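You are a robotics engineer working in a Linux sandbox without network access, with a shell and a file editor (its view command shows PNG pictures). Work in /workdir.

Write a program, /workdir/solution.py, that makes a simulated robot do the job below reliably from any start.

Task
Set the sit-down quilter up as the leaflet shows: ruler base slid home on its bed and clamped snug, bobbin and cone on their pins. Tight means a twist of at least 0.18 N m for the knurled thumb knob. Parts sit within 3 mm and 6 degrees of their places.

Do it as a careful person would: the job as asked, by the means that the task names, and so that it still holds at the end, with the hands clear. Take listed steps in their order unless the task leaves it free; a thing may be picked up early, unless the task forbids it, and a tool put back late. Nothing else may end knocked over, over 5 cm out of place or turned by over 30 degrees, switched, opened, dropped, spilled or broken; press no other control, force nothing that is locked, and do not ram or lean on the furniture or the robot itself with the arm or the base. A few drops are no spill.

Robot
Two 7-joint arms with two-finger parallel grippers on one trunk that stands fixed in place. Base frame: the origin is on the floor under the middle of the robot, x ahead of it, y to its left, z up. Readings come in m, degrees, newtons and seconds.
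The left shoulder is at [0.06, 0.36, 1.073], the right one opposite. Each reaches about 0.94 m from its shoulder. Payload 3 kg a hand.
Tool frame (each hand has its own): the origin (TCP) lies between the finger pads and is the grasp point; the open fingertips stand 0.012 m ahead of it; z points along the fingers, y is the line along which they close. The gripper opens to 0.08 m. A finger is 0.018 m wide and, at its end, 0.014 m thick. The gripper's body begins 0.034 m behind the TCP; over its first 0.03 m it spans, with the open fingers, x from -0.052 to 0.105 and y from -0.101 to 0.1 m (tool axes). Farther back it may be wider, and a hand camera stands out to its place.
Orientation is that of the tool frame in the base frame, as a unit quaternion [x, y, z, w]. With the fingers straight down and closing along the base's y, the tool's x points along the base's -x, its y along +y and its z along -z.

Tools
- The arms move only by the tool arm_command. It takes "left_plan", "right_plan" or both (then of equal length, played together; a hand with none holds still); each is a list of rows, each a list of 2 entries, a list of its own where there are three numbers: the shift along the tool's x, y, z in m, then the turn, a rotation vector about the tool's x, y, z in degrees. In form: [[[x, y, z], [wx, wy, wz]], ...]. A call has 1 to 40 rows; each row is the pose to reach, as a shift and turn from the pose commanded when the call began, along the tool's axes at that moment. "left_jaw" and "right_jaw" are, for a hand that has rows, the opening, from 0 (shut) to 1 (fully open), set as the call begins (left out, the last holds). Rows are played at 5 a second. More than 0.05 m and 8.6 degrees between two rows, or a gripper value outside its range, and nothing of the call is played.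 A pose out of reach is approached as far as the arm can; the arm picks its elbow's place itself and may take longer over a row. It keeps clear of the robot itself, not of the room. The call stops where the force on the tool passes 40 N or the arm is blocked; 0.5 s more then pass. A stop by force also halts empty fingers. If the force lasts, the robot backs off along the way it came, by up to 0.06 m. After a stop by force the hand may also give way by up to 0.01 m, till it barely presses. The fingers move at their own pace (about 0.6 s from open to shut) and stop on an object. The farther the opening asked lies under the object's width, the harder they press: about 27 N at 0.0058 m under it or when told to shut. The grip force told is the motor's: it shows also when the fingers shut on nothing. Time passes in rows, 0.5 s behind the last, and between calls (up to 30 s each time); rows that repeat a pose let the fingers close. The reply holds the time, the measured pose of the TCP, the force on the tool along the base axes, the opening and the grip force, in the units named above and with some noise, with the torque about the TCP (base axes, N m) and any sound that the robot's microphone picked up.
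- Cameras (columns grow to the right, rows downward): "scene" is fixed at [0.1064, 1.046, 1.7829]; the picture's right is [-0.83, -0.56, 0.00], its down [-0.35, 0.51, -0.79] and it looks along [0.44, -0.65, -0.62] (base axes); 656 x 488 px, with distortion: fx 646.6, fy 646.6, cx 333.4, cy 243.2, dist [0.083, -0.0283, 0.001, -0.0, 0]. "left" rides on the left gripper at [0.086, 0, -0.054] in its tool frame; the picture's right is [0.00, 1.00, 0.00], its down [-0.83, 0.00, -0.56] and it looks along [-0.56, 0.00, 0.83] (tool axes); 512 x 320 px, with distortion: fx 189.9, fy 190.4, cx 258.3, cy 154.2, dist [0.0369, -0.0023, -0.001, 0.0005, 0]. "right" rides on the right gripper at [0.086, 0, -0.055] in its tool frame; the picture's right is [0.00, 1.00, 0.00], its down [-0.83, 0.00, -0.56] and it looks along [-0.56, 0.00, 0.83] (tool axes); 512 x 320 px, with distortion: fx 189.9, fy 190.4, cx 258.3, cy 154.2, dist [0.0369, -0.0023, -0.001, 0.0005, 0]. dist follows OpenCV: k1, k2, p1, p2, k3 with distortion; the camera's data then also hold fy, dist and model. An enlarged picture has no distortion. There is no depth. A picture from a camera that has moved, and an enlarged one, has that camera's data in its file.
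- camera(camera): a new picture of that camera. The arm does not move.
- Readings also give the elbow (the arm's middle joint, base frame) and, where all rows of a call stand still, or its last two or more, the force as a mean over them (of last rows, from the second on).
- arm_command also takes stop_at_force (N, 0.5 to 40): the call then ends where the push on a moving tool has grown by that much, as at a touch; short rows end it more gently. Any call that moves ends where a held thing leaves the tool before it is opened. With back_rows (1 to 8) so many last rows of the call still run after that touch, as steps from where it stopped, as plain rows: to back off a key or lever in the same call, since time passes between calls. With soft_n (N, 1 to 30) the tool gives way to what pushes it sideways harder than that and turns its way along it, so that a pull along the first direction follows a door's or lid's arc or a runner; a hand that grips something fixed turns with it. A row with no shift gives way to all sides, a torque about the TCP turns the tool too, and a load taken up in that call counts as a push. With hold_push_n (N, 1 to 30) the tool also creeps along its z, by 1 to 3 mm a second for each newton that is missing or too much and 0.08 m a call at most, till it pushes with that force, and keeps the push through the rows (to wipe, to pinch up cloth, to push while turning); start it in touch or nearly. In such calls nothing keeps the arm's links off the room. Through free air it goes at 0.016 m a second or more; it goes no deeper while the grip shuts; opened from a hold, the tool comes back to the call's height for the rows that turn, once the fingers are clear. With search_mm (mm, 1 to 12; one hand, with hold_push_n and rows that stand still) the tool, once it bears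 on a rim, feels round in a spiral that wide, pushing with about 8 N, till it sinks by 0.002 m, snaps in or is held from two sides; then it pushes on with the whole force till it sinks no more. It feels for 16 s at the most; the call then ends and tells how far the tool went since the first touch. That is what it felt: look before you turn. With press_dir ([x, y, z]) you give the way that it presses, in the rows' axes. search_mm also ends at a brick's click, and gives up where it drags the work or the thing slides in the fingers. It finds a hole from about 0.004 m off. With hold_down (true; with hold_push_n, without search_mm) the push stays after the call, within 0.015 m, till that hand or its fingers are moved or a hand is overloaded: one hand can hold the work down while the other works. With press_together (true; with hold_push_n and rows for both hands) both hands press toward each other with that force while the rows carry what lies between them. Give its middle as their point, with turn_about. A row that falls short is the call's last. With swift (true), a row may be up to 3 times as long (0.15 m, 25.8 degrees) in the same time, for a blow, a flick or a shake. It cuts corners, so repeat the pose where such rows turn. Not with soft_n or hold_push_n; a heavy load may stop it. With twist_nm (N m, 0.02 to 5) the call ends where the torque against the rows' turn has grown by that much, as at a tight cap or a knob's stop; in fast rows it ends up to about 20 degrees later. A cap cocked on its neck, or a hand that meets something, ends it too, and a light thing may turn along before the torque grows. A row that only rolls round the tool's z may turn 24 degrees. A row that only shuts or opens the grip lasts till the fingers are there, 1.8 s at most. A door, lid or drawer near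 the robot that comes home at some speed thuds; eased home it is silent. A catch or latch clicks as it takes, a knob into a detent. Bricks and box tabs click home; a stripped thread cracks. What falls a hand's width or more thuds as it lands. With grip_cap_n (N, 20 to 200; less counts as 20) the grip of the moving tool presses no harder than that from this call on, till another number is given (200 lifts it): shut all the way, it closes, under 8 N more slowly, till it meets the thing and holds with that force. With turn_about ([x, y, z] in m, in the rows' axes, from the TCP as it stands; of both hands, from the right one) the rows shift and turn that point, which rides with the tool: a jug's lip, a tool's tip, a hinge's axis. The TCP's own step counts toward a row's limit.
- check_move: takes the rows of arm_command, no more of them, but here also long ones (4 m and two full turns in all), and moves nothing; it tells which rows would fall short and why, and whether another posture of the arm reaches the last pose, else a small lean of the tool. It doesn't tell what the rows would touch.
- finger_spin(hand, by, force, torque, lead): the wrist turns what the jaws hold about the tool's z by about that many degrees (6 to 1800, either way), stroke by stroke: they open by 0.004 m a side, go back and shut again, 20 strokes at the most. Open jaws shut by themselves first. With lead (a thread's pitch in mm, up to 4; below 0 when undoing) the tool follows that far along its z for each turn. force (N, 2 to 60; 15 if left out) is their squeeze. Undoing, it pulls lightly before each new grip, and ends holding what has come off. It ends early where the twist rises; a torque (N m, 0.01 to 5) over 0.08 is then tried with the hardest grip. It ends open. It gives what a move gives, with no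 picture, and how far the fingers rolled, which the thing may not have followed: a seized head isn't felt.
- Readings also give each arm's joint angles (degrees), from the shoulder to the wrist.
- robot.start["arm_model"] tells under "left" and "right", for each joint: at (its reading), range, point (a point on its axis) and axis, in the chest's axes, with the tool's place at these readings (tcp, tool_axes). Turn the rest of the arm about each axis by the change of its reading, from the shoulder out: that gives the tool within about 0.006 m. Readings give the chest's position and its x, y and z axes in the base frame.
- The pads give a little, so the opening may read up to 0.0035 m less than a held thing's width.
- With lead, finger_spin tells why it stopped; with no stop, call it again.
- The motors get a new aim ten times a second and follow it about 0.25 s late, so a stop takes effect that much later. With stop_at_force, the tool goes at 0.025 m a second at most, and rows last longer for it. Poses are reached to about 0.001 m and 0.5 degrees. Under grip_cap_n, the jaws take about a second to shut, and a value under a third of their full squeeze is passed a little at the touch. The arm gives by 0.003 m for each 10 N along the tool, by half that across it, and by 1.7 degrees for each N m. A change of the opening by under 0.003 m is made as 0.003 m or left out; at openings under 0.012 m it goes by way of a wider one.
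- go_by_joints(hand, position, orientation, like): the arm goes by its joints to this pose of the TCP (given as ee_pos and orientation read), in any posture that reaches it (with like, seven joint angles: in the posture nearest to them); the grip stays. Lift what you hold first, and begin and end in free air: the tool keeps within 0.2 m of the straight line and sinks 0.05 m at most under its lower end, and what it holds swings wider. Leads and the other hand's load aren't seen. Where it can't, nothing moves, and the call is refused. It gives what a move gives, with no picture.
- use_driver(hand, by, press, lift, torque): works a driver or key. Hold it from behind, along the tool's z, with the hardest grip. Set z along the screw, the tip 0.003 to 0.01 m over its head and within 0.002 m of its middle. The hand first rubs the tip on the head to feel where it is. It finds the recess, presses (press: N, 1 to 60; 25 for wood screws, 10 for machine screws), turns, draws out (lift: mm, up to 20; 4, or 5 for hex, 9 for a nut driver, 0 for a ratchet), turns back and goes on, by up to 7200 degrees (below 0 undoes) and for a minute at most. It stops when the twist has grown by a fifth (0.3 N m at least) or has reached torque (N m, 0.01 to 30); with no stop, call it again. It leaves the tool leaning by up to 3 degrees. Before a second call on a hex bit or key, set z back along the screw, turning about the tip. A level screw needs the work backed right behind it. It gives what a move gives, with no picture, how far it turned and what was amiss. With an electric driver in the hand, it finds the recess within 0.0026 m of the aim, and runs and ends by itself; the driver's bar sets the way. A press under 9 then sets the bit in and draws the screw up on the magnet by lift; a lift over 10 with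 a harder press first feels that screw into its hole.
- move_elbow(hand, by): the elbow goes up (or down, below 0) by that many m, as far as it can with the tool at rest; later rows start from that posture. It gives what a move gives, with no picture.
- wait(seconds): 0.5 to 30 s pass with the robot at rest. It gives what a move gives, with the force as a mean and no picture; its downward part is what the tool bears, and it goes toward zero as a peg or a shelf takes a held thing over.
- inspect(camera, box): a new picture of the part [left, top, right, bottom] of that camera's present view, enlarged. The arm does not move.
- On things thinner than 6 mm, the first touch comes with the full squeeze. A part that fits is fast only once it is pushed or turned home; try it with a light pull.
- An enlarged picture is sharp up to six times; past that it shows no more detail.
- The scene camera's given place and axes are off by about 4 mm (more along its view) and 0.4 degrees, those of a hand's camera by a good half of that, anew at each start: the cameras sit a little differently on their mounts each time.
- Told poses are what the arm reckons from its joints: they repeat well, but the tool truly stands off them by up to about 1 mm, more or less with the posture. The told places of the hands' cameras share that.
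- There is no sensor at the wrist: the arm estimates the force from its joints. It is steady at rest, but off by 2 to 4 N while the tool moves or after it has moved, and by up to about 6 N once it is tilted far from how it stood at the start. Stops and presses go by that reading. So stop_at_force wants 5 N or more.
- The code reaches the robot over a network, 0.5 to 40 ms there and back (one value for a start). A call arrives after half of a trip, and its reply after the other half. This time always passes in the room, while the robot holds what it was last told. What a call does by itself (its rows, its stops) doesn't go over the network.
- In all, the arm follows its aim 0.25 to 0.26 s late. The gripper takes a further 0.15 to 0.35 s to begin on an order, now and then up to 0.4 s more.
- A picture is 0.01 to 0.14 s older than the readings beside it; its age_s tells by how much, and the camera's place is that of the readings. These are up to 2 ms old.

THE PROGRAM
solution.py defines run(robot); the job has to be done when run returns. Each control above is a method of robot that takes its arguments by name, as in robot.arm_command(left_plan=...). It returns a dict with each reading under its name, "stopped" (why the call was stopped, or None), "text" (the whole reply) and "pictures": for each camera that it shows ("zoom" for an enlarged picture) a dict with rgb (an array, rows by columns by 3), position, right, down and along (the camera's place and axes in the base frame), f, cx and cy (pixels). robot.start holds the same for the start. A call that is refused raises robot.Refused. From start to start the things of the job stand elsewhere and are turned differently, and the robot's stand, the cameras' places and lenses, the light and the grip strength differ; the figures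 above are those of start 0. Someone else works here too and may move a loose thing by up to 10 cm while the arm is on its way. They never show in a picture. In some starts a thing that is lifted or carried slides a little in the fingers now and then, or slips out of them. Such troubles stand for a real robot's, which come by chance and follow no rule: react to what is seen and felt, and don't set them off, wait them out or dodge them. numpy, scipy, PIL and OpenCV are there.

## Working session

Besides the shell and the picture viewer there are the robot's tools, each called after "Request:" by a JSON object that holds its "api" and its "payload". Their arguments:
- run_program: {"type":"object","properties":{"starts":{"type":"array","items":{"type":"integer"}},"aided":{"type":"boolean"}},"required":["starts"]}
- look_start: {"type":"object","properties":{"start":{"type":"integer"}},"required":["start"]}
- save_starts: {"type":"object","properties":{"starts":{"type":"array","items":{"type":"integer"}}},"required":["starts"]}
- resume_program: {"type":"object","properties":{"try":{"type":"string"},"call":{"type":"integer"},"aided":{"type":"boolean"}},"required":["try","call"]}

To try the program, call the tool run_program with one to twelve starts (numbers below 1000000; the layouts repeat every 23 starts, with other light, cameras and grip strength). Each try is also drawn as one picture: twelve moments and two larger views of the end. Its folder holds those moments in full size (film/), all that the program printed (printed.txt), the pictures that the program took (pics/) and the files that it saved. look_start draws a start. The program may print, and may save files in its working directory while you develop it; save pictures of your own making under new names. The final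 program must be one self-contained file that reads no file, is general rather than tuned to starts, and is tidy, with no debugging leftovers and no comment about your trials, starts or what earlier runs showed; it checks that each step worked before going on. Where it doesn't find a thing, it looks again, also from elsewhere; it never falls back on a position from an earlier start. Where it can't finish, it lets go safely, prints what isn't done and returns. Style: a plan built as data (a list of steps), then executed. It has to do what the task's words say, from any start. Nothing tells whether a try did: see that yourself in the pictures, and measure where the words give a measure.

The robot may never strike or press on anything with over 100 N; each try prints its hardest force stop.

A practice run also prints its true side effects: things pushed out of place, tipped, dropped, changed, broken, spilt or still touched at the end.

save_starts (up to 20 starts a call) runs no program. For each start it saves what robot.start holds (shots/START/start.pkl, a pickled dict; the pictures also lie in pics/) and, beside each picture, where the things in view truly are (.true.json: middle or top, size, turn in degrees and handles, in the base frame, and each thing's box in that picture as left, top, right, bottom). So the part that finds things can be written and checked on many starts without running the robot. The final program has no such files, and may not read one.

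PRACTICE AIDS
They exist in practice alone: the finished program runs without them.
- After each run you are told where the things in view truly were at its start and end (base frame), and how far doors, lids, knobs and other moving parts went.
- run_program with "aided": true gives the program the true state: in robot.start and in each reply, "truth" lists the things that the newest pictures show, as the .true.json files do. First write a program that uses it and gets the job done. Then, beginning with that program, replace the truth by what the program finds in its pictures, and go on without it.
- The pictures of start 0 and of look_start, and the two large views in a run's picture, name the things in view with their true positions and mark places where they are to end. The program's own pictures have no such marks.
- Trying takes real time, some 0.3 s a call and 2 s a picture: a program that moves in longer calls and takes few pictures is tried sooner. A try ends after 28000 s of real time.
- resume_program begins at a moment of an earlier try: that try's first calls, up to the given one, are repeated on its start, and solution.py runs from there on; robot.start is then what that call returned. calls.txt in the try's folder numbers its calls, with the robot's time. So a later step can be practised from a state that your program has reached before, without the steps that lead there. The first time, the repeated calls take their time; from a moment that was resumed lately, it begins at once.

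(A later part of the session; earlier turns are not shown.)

```bash
cd /workdir/dev; cat j_clamp.py k_job.py
```

```text
# ---------------------------------------------------------------- the clamp

class Fitting:
    """How a part goes on to the stud.

    entry is its pose as it meets the stud's tip, in the base's axes. It is pushed on to the given depth,
    and is well on from the depth called enough. It may be twisted so far either way to ease it.
    """

    def __init__(self, entry, grips, depth, enough, twist):
        self.entry, self.grips, self.depth, self.enough, self.twist = entry, grips, depth, enough, twist


THREAD_START, THREAD_END, THREAD_PITCH = 0.018, 0.0254, 0.00125
FITTINGS = {
    JAW: Fitting(aimed((-JAW_THICK, 0.002, 0.025), -X, -Y),
                 [from_above(0.052, 0.002 - JAW_THICK, tilt, (0, y), -90, 10 * abs(y + 0.01) + tilt / 150)
                  for tilt in (-10, -20, -28) for y in (-0.01, 0, -0.02)], 0.039, 0.032, 0),
    WASHER: Fitting(aimed((0, 0, 0), -X, Z),
                    [from_above(0.0218, 0.0008, tilt, cost=tilt / 150) for tilt in (-10, -20, -28)], 0.0135, 0.011, 8),
    KNOB: Fitting(aimed((-KNOB_LENGTH, 0, 0), X, -Z),
                  [Grip(shift(0.004) @ across(0.028, 0.01, tilt, 0).pose, 0.028, cost)
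                   for tilt, cost in ((133, 0), (125, 0.1))], THREAD_START, 0.015, 18)}
JAW_DEPTH = 0.041
KNOB_ON_STUD = [Outline(KNOB.features[0].solids, None, keep=lambda points: points[:, 2] < KNOB_LENGTH - 0.008),
                Outline([WASHER.features[0].solids[0] + KNOB_LENGTH * Z], yellow, KNOB.blocks)]
SQUARING_GRIP = from_above(0.058, 0.0045 - JAW_THICK, -24, (0, 0.014), -90)
# Once the pads slip on the tight knob, at least this much of their twist (N m) lasts after a stroke has ended.
LASTING_TWIST, FELT_STROKES = 0.11, 6
WRIST_GIVE = 1.7  # degrees for each N m


def stroke(knob, grip, first, last, depth, gain=0.0):
    """Tool poses that turn the knob from one angle to another at a depth on the stud, going deeper by gain."""
    return [knob @ shift(z=depth + k * gain - THREAD_END) @ turn(Z, first + k * (last - first)) @ grip.pose
            for k in np.linspace(0, 1, int(abs(last - first) / 7) + 2)]


class ClampFitter(BaseFitter):
    """Puts jaw, washer and knob on the ruler base's stud and tightens the knob."""

    knob_depth = THREAD_START

    def on_stud(self, part, base, depth):
        return base @ shift(*STUD) @ shift(depth) @ FITTINGS[part].entry

    def stud_goal(self, part):
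        fitting, base = FITTINGS[part], self.on_bed(HOME)
        return Goal(self.on_stud(part, base, fitting.depth - 0.004), -(fitting.depth + 0.014) * base[:3, 0],
                    (BASE.name, "machine"), fitting.twist)

    def sight_rods(self, hand):
        return self.sight(hand, ROD_ENDS, self.poses[BASE], [STUD, GUIDE], BASE.name)

    def push_on(self, hand, pose, base):
        """Pushes the held part on to the stud; where it misses, looks again and tries a little higher and lower."""
        part, start = hand.part, hand.aim
        spin = frame((inv(self.stud_goal(part).pose) @ pose)[:3, :3])
        for height in (0.0004, 0.0018, -0.001, 0.003, -0.0022):
            def tool(depth, rise=0.0, twist=0.0):
                seat = self.on_stud(part, moved(base, (height + rise) * Z), depth) @ turn(Z, twist) @ spin
                return seat @ inv(hand.seat)

            depth = self.feel_along(hand, tool, FITTINGS[part])
            if depth >= FITTINGS[part].enough:
                hand.go(tool(depth - 0.0005, -0.0012))
                self.release(hand, self.on_stud(part, self.poses[BASE], depth))
                return self.confirm(hand, part, self.on_stud(part, base, depth))
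            hand.go(tool(-0.008), start, step=0.003)
            base = self.sight_rods(hand)
            self.check_hold(hand)
        raise Trouble(f"the {part.name} does not go on to the stud")

    def feel_along(self, hand, tool, fitting):
        """Advances step by step, easing the part where it catches; tells how deep it went freely.

        The loose base tips under a light push, so a catch shows only as a small, steady force.
        """
        def push_at(depth):
            stopped = hand.slide(tool(depth, rise), step=0.001, stop_at_force=8)
            if not hand.holding:
                raise Trouble(f"the {hand.part.name} has left the fingers")
            return np.inf if stopped else -hand.read("mean force") @ self.machine[:3, 0]

        hand.go(tool(-0.008), step=0.008)
        hand.settle(tool(-0.008))
        rise, catches, free_depth = 0.0, 0, 0.0
        unloaded = min(np.median([push_at(depth) for depth in (-0.005, -0.003, -0.001)]), 5)
        for depth in np.linspace(0.0015, fitting.depth, int(fitting.depth / 0.0022) + 2):
            push = push_at(depth) - unloaded
            print("   feel", round(depth * 1000, 1), round(push, 1), np.round(hand.read("mean force"), 1))  # dev
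            if push < 3.5:
                free_depth = depth
            elif depth >= fitting.enough + 0.002 or catches == 2 + int(depth / 0.009):
                return free_depth
            else:
                rise, catches = 0.0007, catches + 1
                hand.slide(*[tool(depth, rise, k * fitting.twist) for k in (-1, 1, 0)], degrees=5)
        return free_depth

    def reach_for_knob(self):
        """Brings up the hand that turns the knob farthest in one stroke.

        Gives the hand, its grip, that twist, and the pose in which it sees the knob end up.
        """
        base = self.poses[BASE]
        knob = self.on_stud(KNOB, base, THREAD_END)
        hands = sorted(self.hands, key=lambda hand: norm(hand.pose[:3, 3] - knob[:3, 3]))
        for hand, twist, grip in itertools.product(hands, (25, 18, 10), FITTINGS[KNOB].grips):
            goal = Goal(knob, -0.008 * base[:3, 0], (BASE.name,), twist)
            paths = sorted(self.put_paths(KNOB, grip, [goal]), key=lambda option: apart(hand.pose, option[1][1])[1])
            for _, path in paths:
                if hand.posture_for(path[-1:] + path)[0] > 0.15:
                    self.stand_by(hand.other)
                    hand.travel(path[-1:] + path, grip.opening)
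                    expected = self.on_stud(KNOB, base, self.knob_depth)
                    seen = self.sight(hand, KNOB_ON_STUD, expected, [-0.002 * Z, (-0.016, 0, 0.03)],
                                      KNOB.name, WASHER.name, BASE.name)
                    miss = seen[:3, 3] - expected[:3, 3] - 0.0003 * base[:3, 1]
                    return hand, grip, twist, moved(path[1] @ inv(grip.pose), miss)
        raise Trouble("no hand can turn the knob")

    def turn_knob(self, hand, grip, twist, knob, idle=False):
        """Makes one stroke and goes back; gives the twist against it, as the wrist's torque and its give show it."""
        opening, axis = grip.width + 0.008, knob[:3, 2]
        forth = stroke(knob, grip, -twist, twist, self.knob_depth, 0.0006)
        hand.aim = moved(hand.aim, 0.3 * (hand.pose[:3, 3] - hand.aim[:3, 3]))
        hand.send(forth[:1] * 5 + forth, opening if idle else 0)
        give = hand.pose[:3, :3] @ rotation_to(hand.pose, forth[-1]) @ axis
        felt = (give / WRIST_GIVE - hand.read("wrist_torque") @ axis) / 2
        gripped = abs(hand.gap - grip.width) < 0.004
        print("   stroke", int(idle), round(self.knob_depth * 1000, 1), round(felt, 2), round(give, 2), hand.read("force"), hand.read("grasp_force"))  # dev
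        if gripped:
            self.knob_depth = min(self.knob_depth + THREAD_PITCH * twist / 180, THREAD_END)
        hand.send([hand.aim] * 5 + stroke(knob, grip, twist, -twist, self.knob_depth), opening)
        if not (gripped or idle):
            raise Trouble("the knob is not between the fingers")
        return felt

    def tighten(self):
        """Screws the knob down, then goes on until it holds against the hardest grip."""
        hand, grip, twist, knob = hold = self.reach_for_knob()
        start, felt = hand.aim, []
        hand.go(*stroke(knob, grip, 0, -twist, self.knob_depth), step=0.008, stop_at_force=15)
        while self.knob_depth < THREAD_END:
            self.turn_knob(*hold)
        idle = np.mean([self.turn_knob(*hold, idle=True) for _ in range(FELT_STROKES)])
        tight = False
        while not tight and len(felt) < 3 * FELT_STROKES:
            felt.append(self.turn_knob(*hold) - idle)
            tight = len(felt) >= FELT_STROKES and np.mean(felt[-FELT_STROKES:]) > LASTING_TWIST
        print("  TWIST", np.round(felt, 2), round(np.mean(felt[-FELT_STROKES:]), 2), round(idle, 2))  # dev
        hand.go(knob @ grip.pose, start, step=0.012)
        if not tight:
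            raise Trouble("the knob does not come tight")
        self.confirm(hand, KNOB, knob)
        for part, depth in ((JAW, JAW_DEPTH), (WASHER, THREAD_END + WASHER_THICK), (KNOB, THREAD_END)):
            self.note(part, self.on_stud(part, self.poses[BASE], depth))

    def jaw_lean(self):
        """Looks at the clamp from the front and tells by how many degrees the jaw leans."""
        upright = self.on_stud(JAW, self.poses[BASE], JAW_DEPTH)
        point = JAW.centre(upright)
        eyes = [point + self.machine[:3, :3] @ (-0.17, y, z) for z in (0.02, 0.05, 0.08) for y in (0, 0.05, -0.05)]
        hiders = [block.at(self.poses[part]) for part in (BASE, KNOB) for block in part.blocks[:2]]
        for hand in sorted(self.hands, key=lambda hand: norm(hand.pose[:3, 3] - point)):
            self.stand_by(hand.other)
            if self.face(hand, point, eyes):
                view, seen = hand.look(point, 0.055), upright
                for _ in range(2):
                    seen, share = fit(JAW.features, seen, [view], level(0.004, 0.003, 3, 8), 0.005, hiders)
                print("  jaw", round(share, 2), (seen[:3, 3] - upright[:3, 3]) * 1000, rotation_to(upright, seen))  # dev
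                if share > 0.5:
                    return rotation_to(upright, seen)[2]
        raise Trouble("the clamp jaw is not seen on its rods")

    def roll_jaw(self, lean):
        """Takes the leaning jaw by its edges and rolls it upright about the stud."""
        upright, hole = self.on_stud(JAW, self.poses[BASE], JAW_DEPTH), shift(*JAW_HOLES[0][:2])
        leaning, rolled = (upright @ hole @ turn(Z, angle) @ inv(hole) for angle in (lean, -0.15 * lean))
        at, end = leaning @ SQUARING_GRIP.pose, rolled @ SQUARING_GRIP.pose
        path = [at @ shift(z=-0.05), at, end]
        hand = max(self.hands, key=lambda hand: hand.posture_for(path)[0] - norm(hand.pose[:3, 3] - at[:3, 3]))
        self.stand_by(hand.other)
        hand.travel(path, SQUARING_GRIP.opening)
        seen = self.sight(hand, JAW.features, leaning, [(-0.026, 0, 0.001), (0.026, 0, 0.001)], JAW.name)
        miss = seen[:3, 3] - leaning[:3, 3]
        if not hand.slide(moved(at, miss), step=0.008, stop_at_force=8):
            hand.fingers(0)
            hand.slide(moved(end, miss), degrees=1, rest=4)
            hand.fingers(SQUARING_GRIP.opening)
        hand.go(hand.aim @ shift(z=-0.05), step=0.012)

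    def square_jaw(self):
        """Where the turning knob has rolled the jaw on its rods, sets it straight and makes sure of the knob again."""
        lean = self.jaw_lean()
        for tolerance in (2.5, 3.5):
            if abs(lean) > tolerance:
                self.roll_jaw(lean)
                self.tighten()
                lean = self.jaw_lean()
        if abs(lean) > 6:
            raise Trouble("the clamp jaw leans")


# ---------------------------------------------------------------- the job

# For each pin: the seat under it, its length and its outlines.
PIN_OF = {BOBBIN: (BOBBIN_SEAT, BOBBIN_PIN_LENGTH, BOBBIN_PIN), CONE: (CONE_SEAT, CONE_PIN_LENGTH, CONE_PIN)}
# Where parts may wait (the machine's frame), and how they are set down there.
BESIDE_MACHINE = grid((-0.2, -0.02, 0.02), (-0.55, -0.45, 0.02), (0, 0, 1))
BEFORE_MACHINE = grid((-0.22, -0.12, 0.02), (-0.2, 0.02, 0.02), (0, 0, 1))
BEYOND_BED = grid((-0.17, -0.11, 0.03), (0.16, 0.33, 0.04), (0, 0, 1))
PARKED = {CONE: UPRIGHT, BOBBIN: UPRIGHT, WASHER: UPRIGHT,
          KNOB: [turn(Z, yaw) @ KNOB_LYING for yaw in (0, -35, 35, -70, 70)],
          JAW: [on_plane(0, 0, JAW_THICK, yaw) for yaw in (-90, -130, -50, 90)]}
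STOOD_UP = [turn(Z, yaw) @ JAW_STANDING for yaw in (0, -30, 180, -150, -60, -120)]
WORK_SPACE = Block((-0.4, -0.3, 0.04), (0.15, 0.45, 0.3))


class Job(ClampFitter):
    """The steps of the leaflet, and the moving of parts that stand in their way."""

    def use(self, part):
        """The grips and the goal with which a part is fitted."""
        if part in FITTINGS:
            return FITTINGS[part].grips, [self.stud_goal(part)]
        seat, length, _ = PIN_OF[part]
        return CARRY_GRIPS[part], [Goal(self.machine @ shift(*seat), (length + 0.015) * Z, ("pins",))]

    def fitting_cost(self, part, pose):
        """What it takes to fit a part from a pose once the base is on; infinite if it would be in the way there."""
        if self.poses[BASE][2, 2] < 0 and WORK_SPACE.distance(apply(self.on_machine(pose), part.corners)).min() < 0:
            return np.inf
        poses, things = dict(self.poses), dict(self.room.things)
        self.note(BASE, self.on_bed(HOME))
        self.note(part, pose)
        move = self.plan(part, *self.use(part))
        self.poses, self.room.things = poses, things
        return move.cost if move else np.inf

    def free_spots(self, part):
        """The part's own spot and others on the table, well apart from each other, the clearest and nearest first."""
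        pose = self.poses[part]
        points = apply(self.machine, np.vstack([BESIDE_MACHINE, BEFORE_MACHINE, BEYOND_BED]))
        if self.poses[BASE][2, 2] < 0:
            points = points[:-len(BEYOND_BED)]
        room = self.room.clearance(points[:, None] + 0.01 * Z, part.radius, (part.name, "table"))
        costs = 8 * np.maximum(0.06 - room, 0) + 0.5 * norm(points - pose[:3, 3], axis=1)
        spots = [vec(*part.centre(pose)[:2], underside(part, pose))] * (len(PARKED[part]) > 1)
        for index in np.argsort(costs):
            if room[index] > 0.015 and all(norm(points[index] - spot) > 0.05 for spot in spots):
                spots.append(points[index])
        return spots

    def parking_goals(self, part):
        """Poses at the spot from where a part, first moved there, is fitted most easily."""
        face_down = part is JAW and self.poses[JAW][2, 2] < -0.5
        choices = []
        for spot in self.free_spots(part):
            poses = [frame(self.machine[:3, :3], spot) @ rest for rest in (STOOD_UP if face_down else PARKED[part])]
            goals = [Goal(pose, cost=self.fitting_cost(part, pose)) for pose in poses
                     if self.room.clearance(apply(pose, part.corners), 0, (part.name,), spot[2] + 0.001) > 0.004]
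            goals = [goal for goal in goals if goal.cost < np.inf]
            move = self.plan(part, CARRY_GRIPS[part], goals) if goals else None
            if move:
                choices.append((move.cost, goals))
                print("park", part.name, np.round(apply(inv(self.machine), spot), 2), round(move.cost, 2))  # dev
            if len(choices) == 3 or move and move.cost < 2:
                break
        return min(choices, key=lambda choice: choice[0], default=(0, []))[1]

    def make_handy(self, part):
        """Moves a part, if need be, to a spot from where it can be fitted; tells whether it lies at one."""
        self.locate(part)
        for _ in range(7):
            if self.fitting_cost(part, self.poses[part]) < np.inf:
                return True
            if self.within_grasp(part) and self.relocate(part, CARRY_GRIPS[part], self.parking_goals(part)):
                return True
            if not self.drag_out(part):
                break
        return False

    def clear_the_way(self):
        """Moves the tall parts out of the work space, and others from where the base would shut them in."""
        for part in (CONE, KNOB, BOBBIN, JAW, WASHER):
            if not self.make_handy(part) and part in (CONE, KNOB):
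                raise Trouble(f"the {part.name} cannot be moved out of the way")

    def mount(self, part):
        """Looks at the stud or pin with the empty hand, then brings the part and puts it on."""
        self.locate(part)
        for _ in range(4):
            move = self.plan(part, *self.use(part)) or self.make_handy(part) and self.plan(part, *self.use(part))
            if not move:
                raise Trouble(f"no hand can bring the {part.name} to its place")
            hand, pose = move.hand, move.put[1] @ inv(move.grip.pose)
            self.stand_by(hand.other)
            hand.travel(move.put, move.grip.opening, move.postures[-1])
            holder = self.sight_rods(hand) if part in FITTINGS else self.sight_pin(hand, part)
            if self.bring(part, move):
                return (self.push_on if part in FITTINGS else self.lower_on)(hand, pose, holder)
        raise Trouble(f"the {part.name} could not be gripped")

    def sight_pin(self, hand, part):
        seat, length, outlines = PIN_OF[part]
        return self.sight(hand, outlines, self.machine, [seat, seat + length * Z], "pins")

    def lower_on(self, hand, pose, machine):
        """Lowers the held part over its pin; where it lands on the pin's tip, feels for the bore."""
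        part, start = hand.part, hand.aim
        seat, length, _ = PIN_OF[part]
        for _ in range(3):
            place = frame(pose[:3, :3], apply(machine, seat))
            goal = place @ inv(hand.seat)
            hand.go(moved(goal, (length + 0.004) * Z), step=0.008)
            hand.settle(hand.aim)
            hand.slide(moved(goal, -0.0006 * Z), step=0.002, stop_at_force=8)
            if hand.holding and hand.pose[2, 3] > goal[2, 3] + 0.004:
                hand.send([hand.aim] * 10, hold_push_n=8, search_mm=5, press_dir=(-hand.aim[2, :3]).tolist())
            print("   lowered", (hand.load[:3, 3] - place[:3, 3]) * 1000)  # dev
            if not hand.holding or hand.pose[2, 3] < goal[2, 3] + 0.004:
                self.release(hand, pose)
                return self.confirm(hand, part, place)
            hand.go(moved(hand.aim, (start[2, 3] - hand.aim[2, 3]) * Z), start, step=0.008)
            machine = self.sight_pin(hand, part)
            self.check_hold(hand)
        raise Trouble(f"the {part.name} does not go on to its pin")

    def stand_clear(self):
        for hand in self.hands:
            self.stand_by(hand)


PLAN = [
    ("find the machine and its parts", Job.take_stock),
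    ("clear the way", Job.clear_the_way),
    ("put the ruler base on the bed", Job.put_base_on),
    ("slide the ruler base home", Job.push_home),
    ("put the clamp jaw on its rods", Job.mount, JAW),
    ("put the washer on the stud", Job.mount, WASHER),
    ("put the knob on the stud", Job.mount, KNOB),
    ("tighten the knob", Job.tighten),
    ("set the clamp jaw straight", Job.square_jaw),
    ("see that the ruler base is still home", Job.keep_home),
    ("put the bobbin on its pin", Job.mount, BOBBIN),
    ("put the cone on its pin", Job.mount, CONE),
    ("take the hands clear", Job.stand_clear),
]
TRIES = 4


def attempt(job, action, *arguments):
    """Carries out an action; gives what went wrong, or None."""
    try:
        action(job, *arguments)
    except Trouble as trouble:
        print("TROUBLE", trouble)  # dev
        return trouble
    return None


def run(robot):
    job = Job(robot)
    for number, (name, *step) in enumerate(PLAN):
        print("STEP", name); save(job, f"step{number}")  # dev
        for _ in range(TRIES):
            trouble = attempt(job, *step)
            if not trouble:
                break
            attempt(job, Job.recover)
        else:
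            attempt(job, Job.stand_clear)
            print(f"Stopped: {trouble}. Not done: {'; '.join(name for name, *_ in PLAN[number:])}.")
            return
    print("The quilter is set up.")
```

```bash
cd /workdir/dev; cat h_handle.py
```

```text
# ---------------------------------------------------------------- taking and setting down

class Grip:
    """Where the tool stands in a part's frame, how wide the part is there and how little the grip is liked."""

    def __init__(self, pose, width, cost=0.0):
        self.pose, self.width, self.cost = pose, width, cost
        self.opening = max(width + 0.011, 0.03)


def from_above(width, tips, tilt, at=(0, 0), yaw=0, cost=0.0):
    """A grip whose fingertips go down to the given height; a positive tilt raises the camera."""
    tool = turn(Z, yaw) @ DOWN @ turn(Y, tilt)
    anchor = apply(tool, (-0.006 * np.sin(np.radians(2 * tilt)), 0, 0.012))
    lowest = apply(tool, [(x, 0, 0.012) for x in (-0.009, 0.009)])[:, 2].min()
    return Grip(moved(tool, (at[0] - anchor[0], at[1] - anchor[1], tips - lowest)), width, cost + abs(tilt) / 200)


def across(width, height, tilt, short=0.003, cost=0.0):
    """A grip on a turned part at a height of its axis, with the TCP short of the axis."""
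    return Grip(shift(z=height) @ DOWN @ turn(Y, tilt) @ shift(z=-short), width, cost)


class Goal:
    """A pose for a part.

    lead is the way back from it to where its approach begins, near names the things that it is fitted to,
    and twist is how far it must be possible to turn it there about its axis.
    """

    def __init__(self, pose, lead=0.015 * Z, near=(), twist=0, cost=0.0):
        self.pose, self.lead, self.near, self.twist, self.cost = pose, lead, near, twist, cost

    def path(self, pose, grip):
        at = pose @ grip.pose
        twisted = [pose @ turn(Z, k * self.twist) @ grip.pose for k in (-1, 1, 0) if self.twist]
        return [moved(at, self.lead), at, *twisted, at @ shift(z=-0.04)]


TILTS = (0, 15, -15, 30, -28, 45, -45, 60)
CARRY_GRIPS = {
    BOBBIN: [from_above(0.025, 0.0012, tilt) for tilt in TILTS + (66,)],
    WASHER: [from_above(0.0218, 0.0008, tilt) for tilt in TILTS + (66,)],
    KNOB: [from_above(0.015, KNOB_HEAD + 0.008, tilt) for tilt in TILTS] + [
        across(0.015, 0.037, 70, 0.002), across(0.028, 0.01, 90), across(0.028, 0.01, -90)],
    CONE: [from_above(0.0216, 0.0885, tilt) for tilt in TILTS] + [
        across(0.041, 0.06, tilt, cost=0.5) for tilt in (65, 90, -65, -90)],
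    JAW: [from_above(0.052, 0.0012 - JAW_THICK, tilt, (0, y), yaw, abs(y) * 5)
          for tilt in TILTS[:6] for yaw in (90, -90) for y in (0, -0.02, 0.02)]}
CARRY_GRIPS[JAW] += [Grip(side @ from_above(0.052, 0.001 - JAW_THICK, tilt, (0, 0.018), 90).pose, 0.052, 0.3)
                     for side in (np.eye(4), JAW_FLIP) for tilt in (45, 52)]
Move = collections.namedtuple("Move", "cost hand grip postures pick put")


def spins(part, pose):
    """The poses in which a part looks the same."""
    if not part.turned:
        return [pose]
    return [pose @ twin @ turn(Z, yaw) for twin in UPRIGHT + part.twins for yaw in range(0, 360, 15)]


class Handler(Bench):
    """Picks parts up, keeps track of how they sit in the fingers, and sets them down."""

    def roomy(self, paths, cost, *surroundings):
        """Those of the paths that leave the hand room, as (cost, path)."""
        rooms = self.room.hand_room([path[1] for path in paths], *surroundings)
        kept = np.flatnonzero(rooms > 0.003)
        if len(kept):
            rooms[kept] = self.room.hand_room([along(paths[i]) for i in kept], *surroundings).min(1)
        return [(cost + max(1 - room / 0.014, 0), path) for path, room in zip(paths, rooms) if room > 0.003]

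    def pick_paths(self, part, grip):
        """Ways in, along the fingers or from straight above, each with the lift that follows."""
        found, floor = [], underside(part, self.poses[part])
        for upright in (0, 1):
            paths = []
            for pose in spins(part, self.poses[part]):
                at = pose @ grip.pose
                back = Z if upright else -at[:3, 2]
                paths.append([moved(at, 0.07 * back), at, moved(at, 0.016 * Z)])
            found += self.roomy(paths, 0.15 * upright, grip.opening, (part.name,), floor, ("risers",))
        return found

    def put_paths(self, part, grip, goals):
        found = []
        for goal in goals:
            paths = [goal.path(pose, grip) for pose in spins(part, goal.pose)]
            floor = underside(part, goal.pose) if goal.lead[2] > 0.01 else TABLE
            found += self.roomy(paths, goal.cost, grip.width + 0.012, (part.name,), floor, goal.near)
        return found

    def rating(self, hand, path):
        """How well a hand can follow a path; kept in mind until something is moved."""
        key = hand, np.array([self.poses[BASE], *path]).tobytes()
        if key not in self.ratings:
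            self.ratings[key] = hand.posture_for(path)[0]
        return self.ratings[key]

    def plan(self, part, grips, goals, hands=None):
        """The cheapest move that brings a part to one of the goals, or None."""
        queue, tolls, moves, tries = [], {}, [], 0
        for grip in grips:
            picks = self.pick_paths(part, grip)
            puts = self.put_paths(part, grip, goals) if picks else []
            for hand in (hands or self.hands) if puts else ():
                costs, turns = [], []
                for paths in (picks, puts):
                    costs.append(vec(*(cost + abs(path[1][1, 3] - hand.kin.shoulder[1, 3]) / 4 for cost, path in paths)))
                    turns.append(np.array([path[1][:3, :3].ravel() for _, path in paths]))
                turning = np.arccos(np.clip((turns[0] @ turns[1].T - 1) / 2, -1, 1))
                totals = (grip.cost + np.add.outer(*costs) + turning / 5).ravel().tolist()
                for cost, ((_, pick), (_, put)) in zip(totals, itertools.product(picks, puts)):
                    queue.append((cost, len(queue), 0, hand, grip, pick, put))
        heapq.heapify(queue)
        while queue and tries < (6 if moves else 16):
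            cost, number, checked, hand, grip, pick, put = heapq.heappop(queue)
            if moves and cost + 0.7 * apart(pick[1], put[1])[0] + 0.15 > moves[0].cost:
                break
            if checked < 2:
                path = (pick, put)[checked]
                if (hand, id(path)) not in tolls:
                    tolls[hand, id(path)] = 1 - self.rating(hand, path)
                if tolls[hand, id(path)] < 0.8:
                    heapq.heappush(queue, (cost + tolls[hand, id(path)], number, checked + 1, hand, grip, pick, put))
                continue
            tries += 1
            load = apply(inv(grip.pose), part.corners)
            for toll, way in self.room.ways(pick[-1], put[0], grip.width, load, (part.name,)):
                postures = hand.postures_along(way[1:], put, pick)
                if postures is not None:
                    moves = sorted(moves + [Move(cost + toll, hand, grip, postures, pick, put)], key=lambda m: m.cost)
                    break
        if moves: print("plan", part.name, moves[0].hand.side, round(moves[0].cost, 2), tries, np.round([moves[0].pick[1][:3, 2], moves[0].put[1][:3, 2]], 2).tolist())  # dev
        return moves[0] if moves else None

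    def close_in(self, hand, part, grip, lead):
        """Approaches a part while watching it; tells whether it still lies where it was seen."""
        views = []
        for share_of_way in (1, 0.45):
            pose = self.poses[part]
            if views:
                hand.go(moved(pose @ grip.pose, share_of_way * lead), step=0.02)
            views.append(hand.look(part.centre(pose), 1.3 * part.radius + 0.012))
            pose, share = fit(part.features, pose, views, level(0.006, 0.001, 4), 0.006, self.hiders(part.name))
            certainty = evidence(part.features, pose, views[-1:], 0.0015, self.hiders(part.name))
            print("  close", part.name, round(share, 2), round(certainty, 2), pose[:3, 3] - self.poses[part][:3, 3])  # dev
            if share < (0.35 if certainty > 0.35 else 0.55):
                return False
            upright = part.turned and abs(pose[2, 2]) > 0.9
            self.note(part, frame(self.poses[part][:3, :3], pose[:3, 3]) if upright else pose)
        return True

    def look_again(self, hand, part):
        self.forget(part)
        if not self.search(part, [hand.look(part.centre(self.poses[part]), part.radius + 0.11)], hand):
            self.find(part)

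    def bring(self, part, move):
        """Picks a part up and carries it to where its approach begins; if it is gone, finds it again and says no."""
        _, hand, grip, postures, pick, put = move
        self.note(part, pick[1] @ inv(grip.pose))
        self.stand_by(hand.other)
        hand.travel(pick, grip.opening, postures[0])
        if self.close_in(hand, part, grip, pick[0][:3, 3] - pick[1][:3, 3]) and self.grasp(hand, part, grip):
            hand.go(moved(hand.aim, pick[2][:3, 3] - pick[1][:3, 3]), step=0.008)
            self.check_hold(hand)
            hand.carry(put)
            self.check_hold(hand)
            return True
        hand.go(pick[0], opening=grip.opening)
        self.look_again(hand, part)
        return False

    def relocate(self, part, grips, goals, hands=None):
        """Sets a part down at one of the goals; tells whether a hand could."""
        for _ in range(4):
            move = self.plan(part, grips, goals, hands)
            if not move:
                return False
            if self.bring(part, move):
                self.put_down(move.hand, move.put[1] @ inv(move.grip.pose))
                return True
        raise Trouble(f"the {part.name} could not be gripped")

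    def within_grasp(self, part, count=1):
        """Whether the part can easily be picked up where it lies, in so many ways."""
        ways = (path for grip in CARRY_GRIPS[part] for cost, path in self.pick_paths(part, grip)
                if any(self.rating(hand, path) > 0.25 + cost / 4 for hand in self.hands))
        return len(list(itertools.islice(ways, count))) == count

    def presses(self, part):
        """The best ways to set the shut fingers' tips on top of a part, as (hand, tool pose).

        On a flat part they may stand near the rim.
        """
        pose, found = self.poses[part], []
        top = shift(*part.centre(pose)[:2], max(block.at(pose).top for block in part.blocks))
        flat = abs(pose[2, 2]) > 0.9 and len(part.blocks) == 1
        for roll, aside in itertools.product((0, -7, 7), (0, 0.6 * part.radius)[:1 + flat]):
            tools = [top @ turn(Z, yaw) @ shift(aside * np.sign(tilt)) @ turn(X, roll)
                     @ from_above(0, 0, tilt, (0, 0.009 * np.sign(roll))).pose
                     for tilt in (0, 25, -25, 40, 48, 54, 58) for yaw in range(0, 360, 4)]
            rooms = self.room.hand_room(tools, 0, (part.name,))
            for index in np.argsort(-rooms, kind="stable")[:np.sum(rooms > 0.002)]:
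                for hand in self.hands:
                    rating = min(rooms[index] / 0.012, hand.posture_for([tools[index]])[0])
                    found += [(rating - abs(roll) / 35 - 0.2 * bool(aside), hand, tools[index])] * bool(rating > 0.15)
        return [press[1:] for press in sorted(found, key=lambda press: -press[0])[:40]]

    def drag_path(self, part):
        """A hand and a path to draw a part along to where it can be picked up, or None."""
        pose, presses = self.poses[part], self.presses(part)
        for length, heading in itertools.product((0.04, 0.08, 0.12, 0.16, 0.2), range(0, 360, 15)):
            way = length * (self.machine @ turn(Z, heading))[:3, 0]
            track = part.centre(pose) + np.linspace(0, 1, 20)[:, None, None] * way
            room = self.room.clearance(track, part.radius, (part.name, "table"), track[0, 0, 2])
            if room.min() < min(room[0] - 0.001, 0.004) or track[-1, 0, 0] < self.room.table_front + 0.04:
                continue
            options = []
            for hand, at in presses:
                for back in (-at[:3, 2], unit(way) + 0.3 * Z):
                    path = [moved(at, 0.06 * back), moved(at, 0.005 * Z), at, moved(at, way), moved(at, way - 0.04 * at[:3, 2])]
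                    room = self.room.hand_room(along(along(path)), 0, (part.name,)).min()
                    if room > 0.002 and len(options) < 8:
                        options.append((min(room / 0.012, hand.posture_for(path)[0]), hand, path))
            best = max(options, key=lambda option: option[0], default=[0])
            self.note(part, moved(pose, way))
            helps = best[0] > 0.15 and self.within_grasp(part, 6)
            self.note(part, pose)
            if helps:
                print("drag", part.name, best[1].side, round(best[0], 2), np.round(way, 2), np.round(best[2][1][:3, 1:3].T, 2).tolist())  # dev
                return best[1:]
        return None

    def drag_out(self, part):
        """Draws a part along the table to where it is easily picked up; tells whether a hand could try."""
        found = self.drag_path(part)
        if not found:
            return False
        hand, path = found
        start, _, at, end, _ = path
        grip = Grip(inv(self.poses[part]) @ at, 0)
        self.stand_by(hand.other)
        hand.travel(path, 0)
        if self.close_in(hand, part, grip, start[:3, 3] - at[:3, 3]):
            at_part = self.poses[part] @ grip.pose
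            hand.slide(moved(at_part, 0.002 * Z), step=0.008, stop_at_force=8)
            hand.slide(moved(at_part, -0.008 * Z), step=0.001, stop_at_force=7)
            pressed = moved(hand.aim, -0.0025 * Z)
            hand.slide(pressed, moved(pressed, end[:3, 3] - at[:3, 3]), step=0.005, stop_at_force=20)
            self.note(part, moved(self.poses[part], (hand.aim[:3, 3] - at_part[:3, 3]) * (1, 1, 0)))
            hand.go(moved(hand.aim, 0.008 * Z), step=0.005)
            start = hand.aim @ shift(z=-0.035)
        hand.go(start, opening=0.03)
        self.look_again(hand, part)
        return True

    def grasp(self, hand, part, grip):
        goal = self.poses[part] @ grip.pose
        if hand.slide(goal, step=0.008, stop_at_force=12):
            return False
        hand.settle(goal)
        hand.fingers(0)
        if not -0.004 < hand.gap - grip.width < 0.0015:
            hand.fingers(grip.opening)
            return False
        seat = inv(hand.pose) @ self.poses[part]
        hand.part, hand.width, hand.trail = part, hand.gap, []
        hand.seat = moved(seat, Y * (inv(grip.pose)[1, 3] - seat[1, 3]))
        self.forget(part)
        return True

    def check_hold(self, hand):
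        """Looks at how the part sits between the fingers and takes note of any slip."""
        part, pose = hand.part, hand.load
        if not hand.holding:
            raise Trouble(f"the {part.name} has left the fingers")
        if part is BASE:
            return
        view = hand.look(part.centre(pose), 1.3 * part.radius + 0.008)
        features, tool = part.features + part.marks, hand.pose
        kept, share = fit(features, pose, [view], vec(0.0002, 0.0002, 0.0002, 0.2, 0.2, 0.2), 0.001, about=tool)
        slid, slid_share = fit(features, pose, [view], vec(0.002, 0.0003, 0.002, 0.5, 4, 0.5), 0.005, about=tool)
        print("  hold", part.name, *[f"{s:.2f} {np.round((apply(inv(tool), part.centre(p)) - part.centre(hand.seat)) * 1000, 1)} {np.round(rotation_to(hand.seat, inv(tool) @ p) @ hand.seat[:3, :3].T, 1)}" for s, p in ((share, kept), (slid_share, slid))])  # dev
        hand.seat = inv(tool) @ (slid if slid_share > share + 0.15 else kept)

    def sight(self, hand, features, pose, points, *skip):
        """The pose of something as the hand, in its present posture, sees it from both sides and past what it holds."""
        start, views, points = hand.aim, [], apply(pose, points)
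        hiders = self.hiders(*skip)
        for side in (-1, 1):
            for aside, back in ((0.05, 0.015), (0.035, 0.03), (0.03, 0.06), (0.03, 0.09), (0.015, 0.01), (0.02, 0.12), (0, 0)):
                station = start @ shift(0, side * aside, -back)
                load = [block.at(station @ hand.seat) for block in hand.part.blocks] if hand.part else []
                eye = apply(station, hand.mount[:3, 3])
                if not any(block.hides(eye, points).any() for block in load + hiders) and hand.just_ahead([station], 0.15, 0.015):
                    hand.go(station, step=0.02)
                    views.append(hand.look(points.mean(0), 0.022 + norm(points[0] - points[-1]) / 2))
                    views[-1].hiders += load
                    hand.go(start, step=0.02)
                    break
        seen, share = pinpoint(features, pose, views, hiders)
        print("  sight", len(views), round(share, 2), np.round((apply(seen @ inv(pose), points[0]) - points[0]) * 1000, 1), np.round(rotation_to(pose, seen), 2))  # dev
        return seen if share > 0.45 else pose

    def release(self, hand, pose):
        """Lets go of the held part at a pose and draws the hand back."""
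        hand.fingers(hand.width + 0.012)
        self.note(hand.part, pose)
        hand.part = None
        hand.go(hand.aim @ shift(z=-0.04), step=0.012)

    def put_down(self, hand, pose):
        """Lowers the held part on to its support and lets it go."""
        goal = pose @ inv(hand.seat)
        hand.go(moved(goal, 0.007 * Z), step=0.012)
        hand.slide(moved(goal, -0.001 * Z), step=0.002, stop_at_force=15 if hand.part is BASE else 8)
        self.release(hand, pose)

    def confirm(self, hand, part, pose):
        """Checks that a part which was let go is seen at a pose, from where the hand stands or from the front."""
        point, hiders = part.centre(pose), self.hiders(part.name)
        eyes = [point + self.machine[:3, :3] @ (-0.13, y, z) for z in (0.1, 0.16) for y in (0, 0.06, -0.06)]
        for again in (False, True):
            if not again or self.face(hand, point, eyes):
                view = hand.look(point, 1.3 * part.radius + 0.012)
                seen, share = fit(part.features, pose, [view], level(0.002, 0.001, 4, 4), 0.005, hiders)
                certainty = evidence(part.features, seen, [view], 0.0015, hiders)
                print("  confirm", part.name, round(share, 2), round(certainty, 2), np.round((part.centre(seen) - point) * 1000, 1), np.round(rotation_to(pose, seen), 1))  # dev
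                if min(share, certainty) > 0.3 and norm(part.centre(seen) - point) < 0.006:
                    return
        self.forget(part)
        raise Trouble(f"the {part.name} is not seen in its place")

    def recover(self):
        """Empties the hands after a mishap: what they still hold goes back the way it came."""
        for hand in self.hands:
            if hand.holding:
                hand.hop_along(hand.trail[::-1])
                self.put_down(hand, self.poses[hand.part])
            elif hand.part:
                self.poses[hand.part] = shift(*hand.part.centre(hand.load)[:2], TABLE) @ hand.part.stances[0][0]
                hand.part = None
            back = hand.aim @ shift(z=-0.04)
            here, there = self.room.hand_room([hand.aim, back], hand.gap)
            if here < min(there, 0.01):
                hand.slide(back, step=0.01, stop_at_force=15)
```

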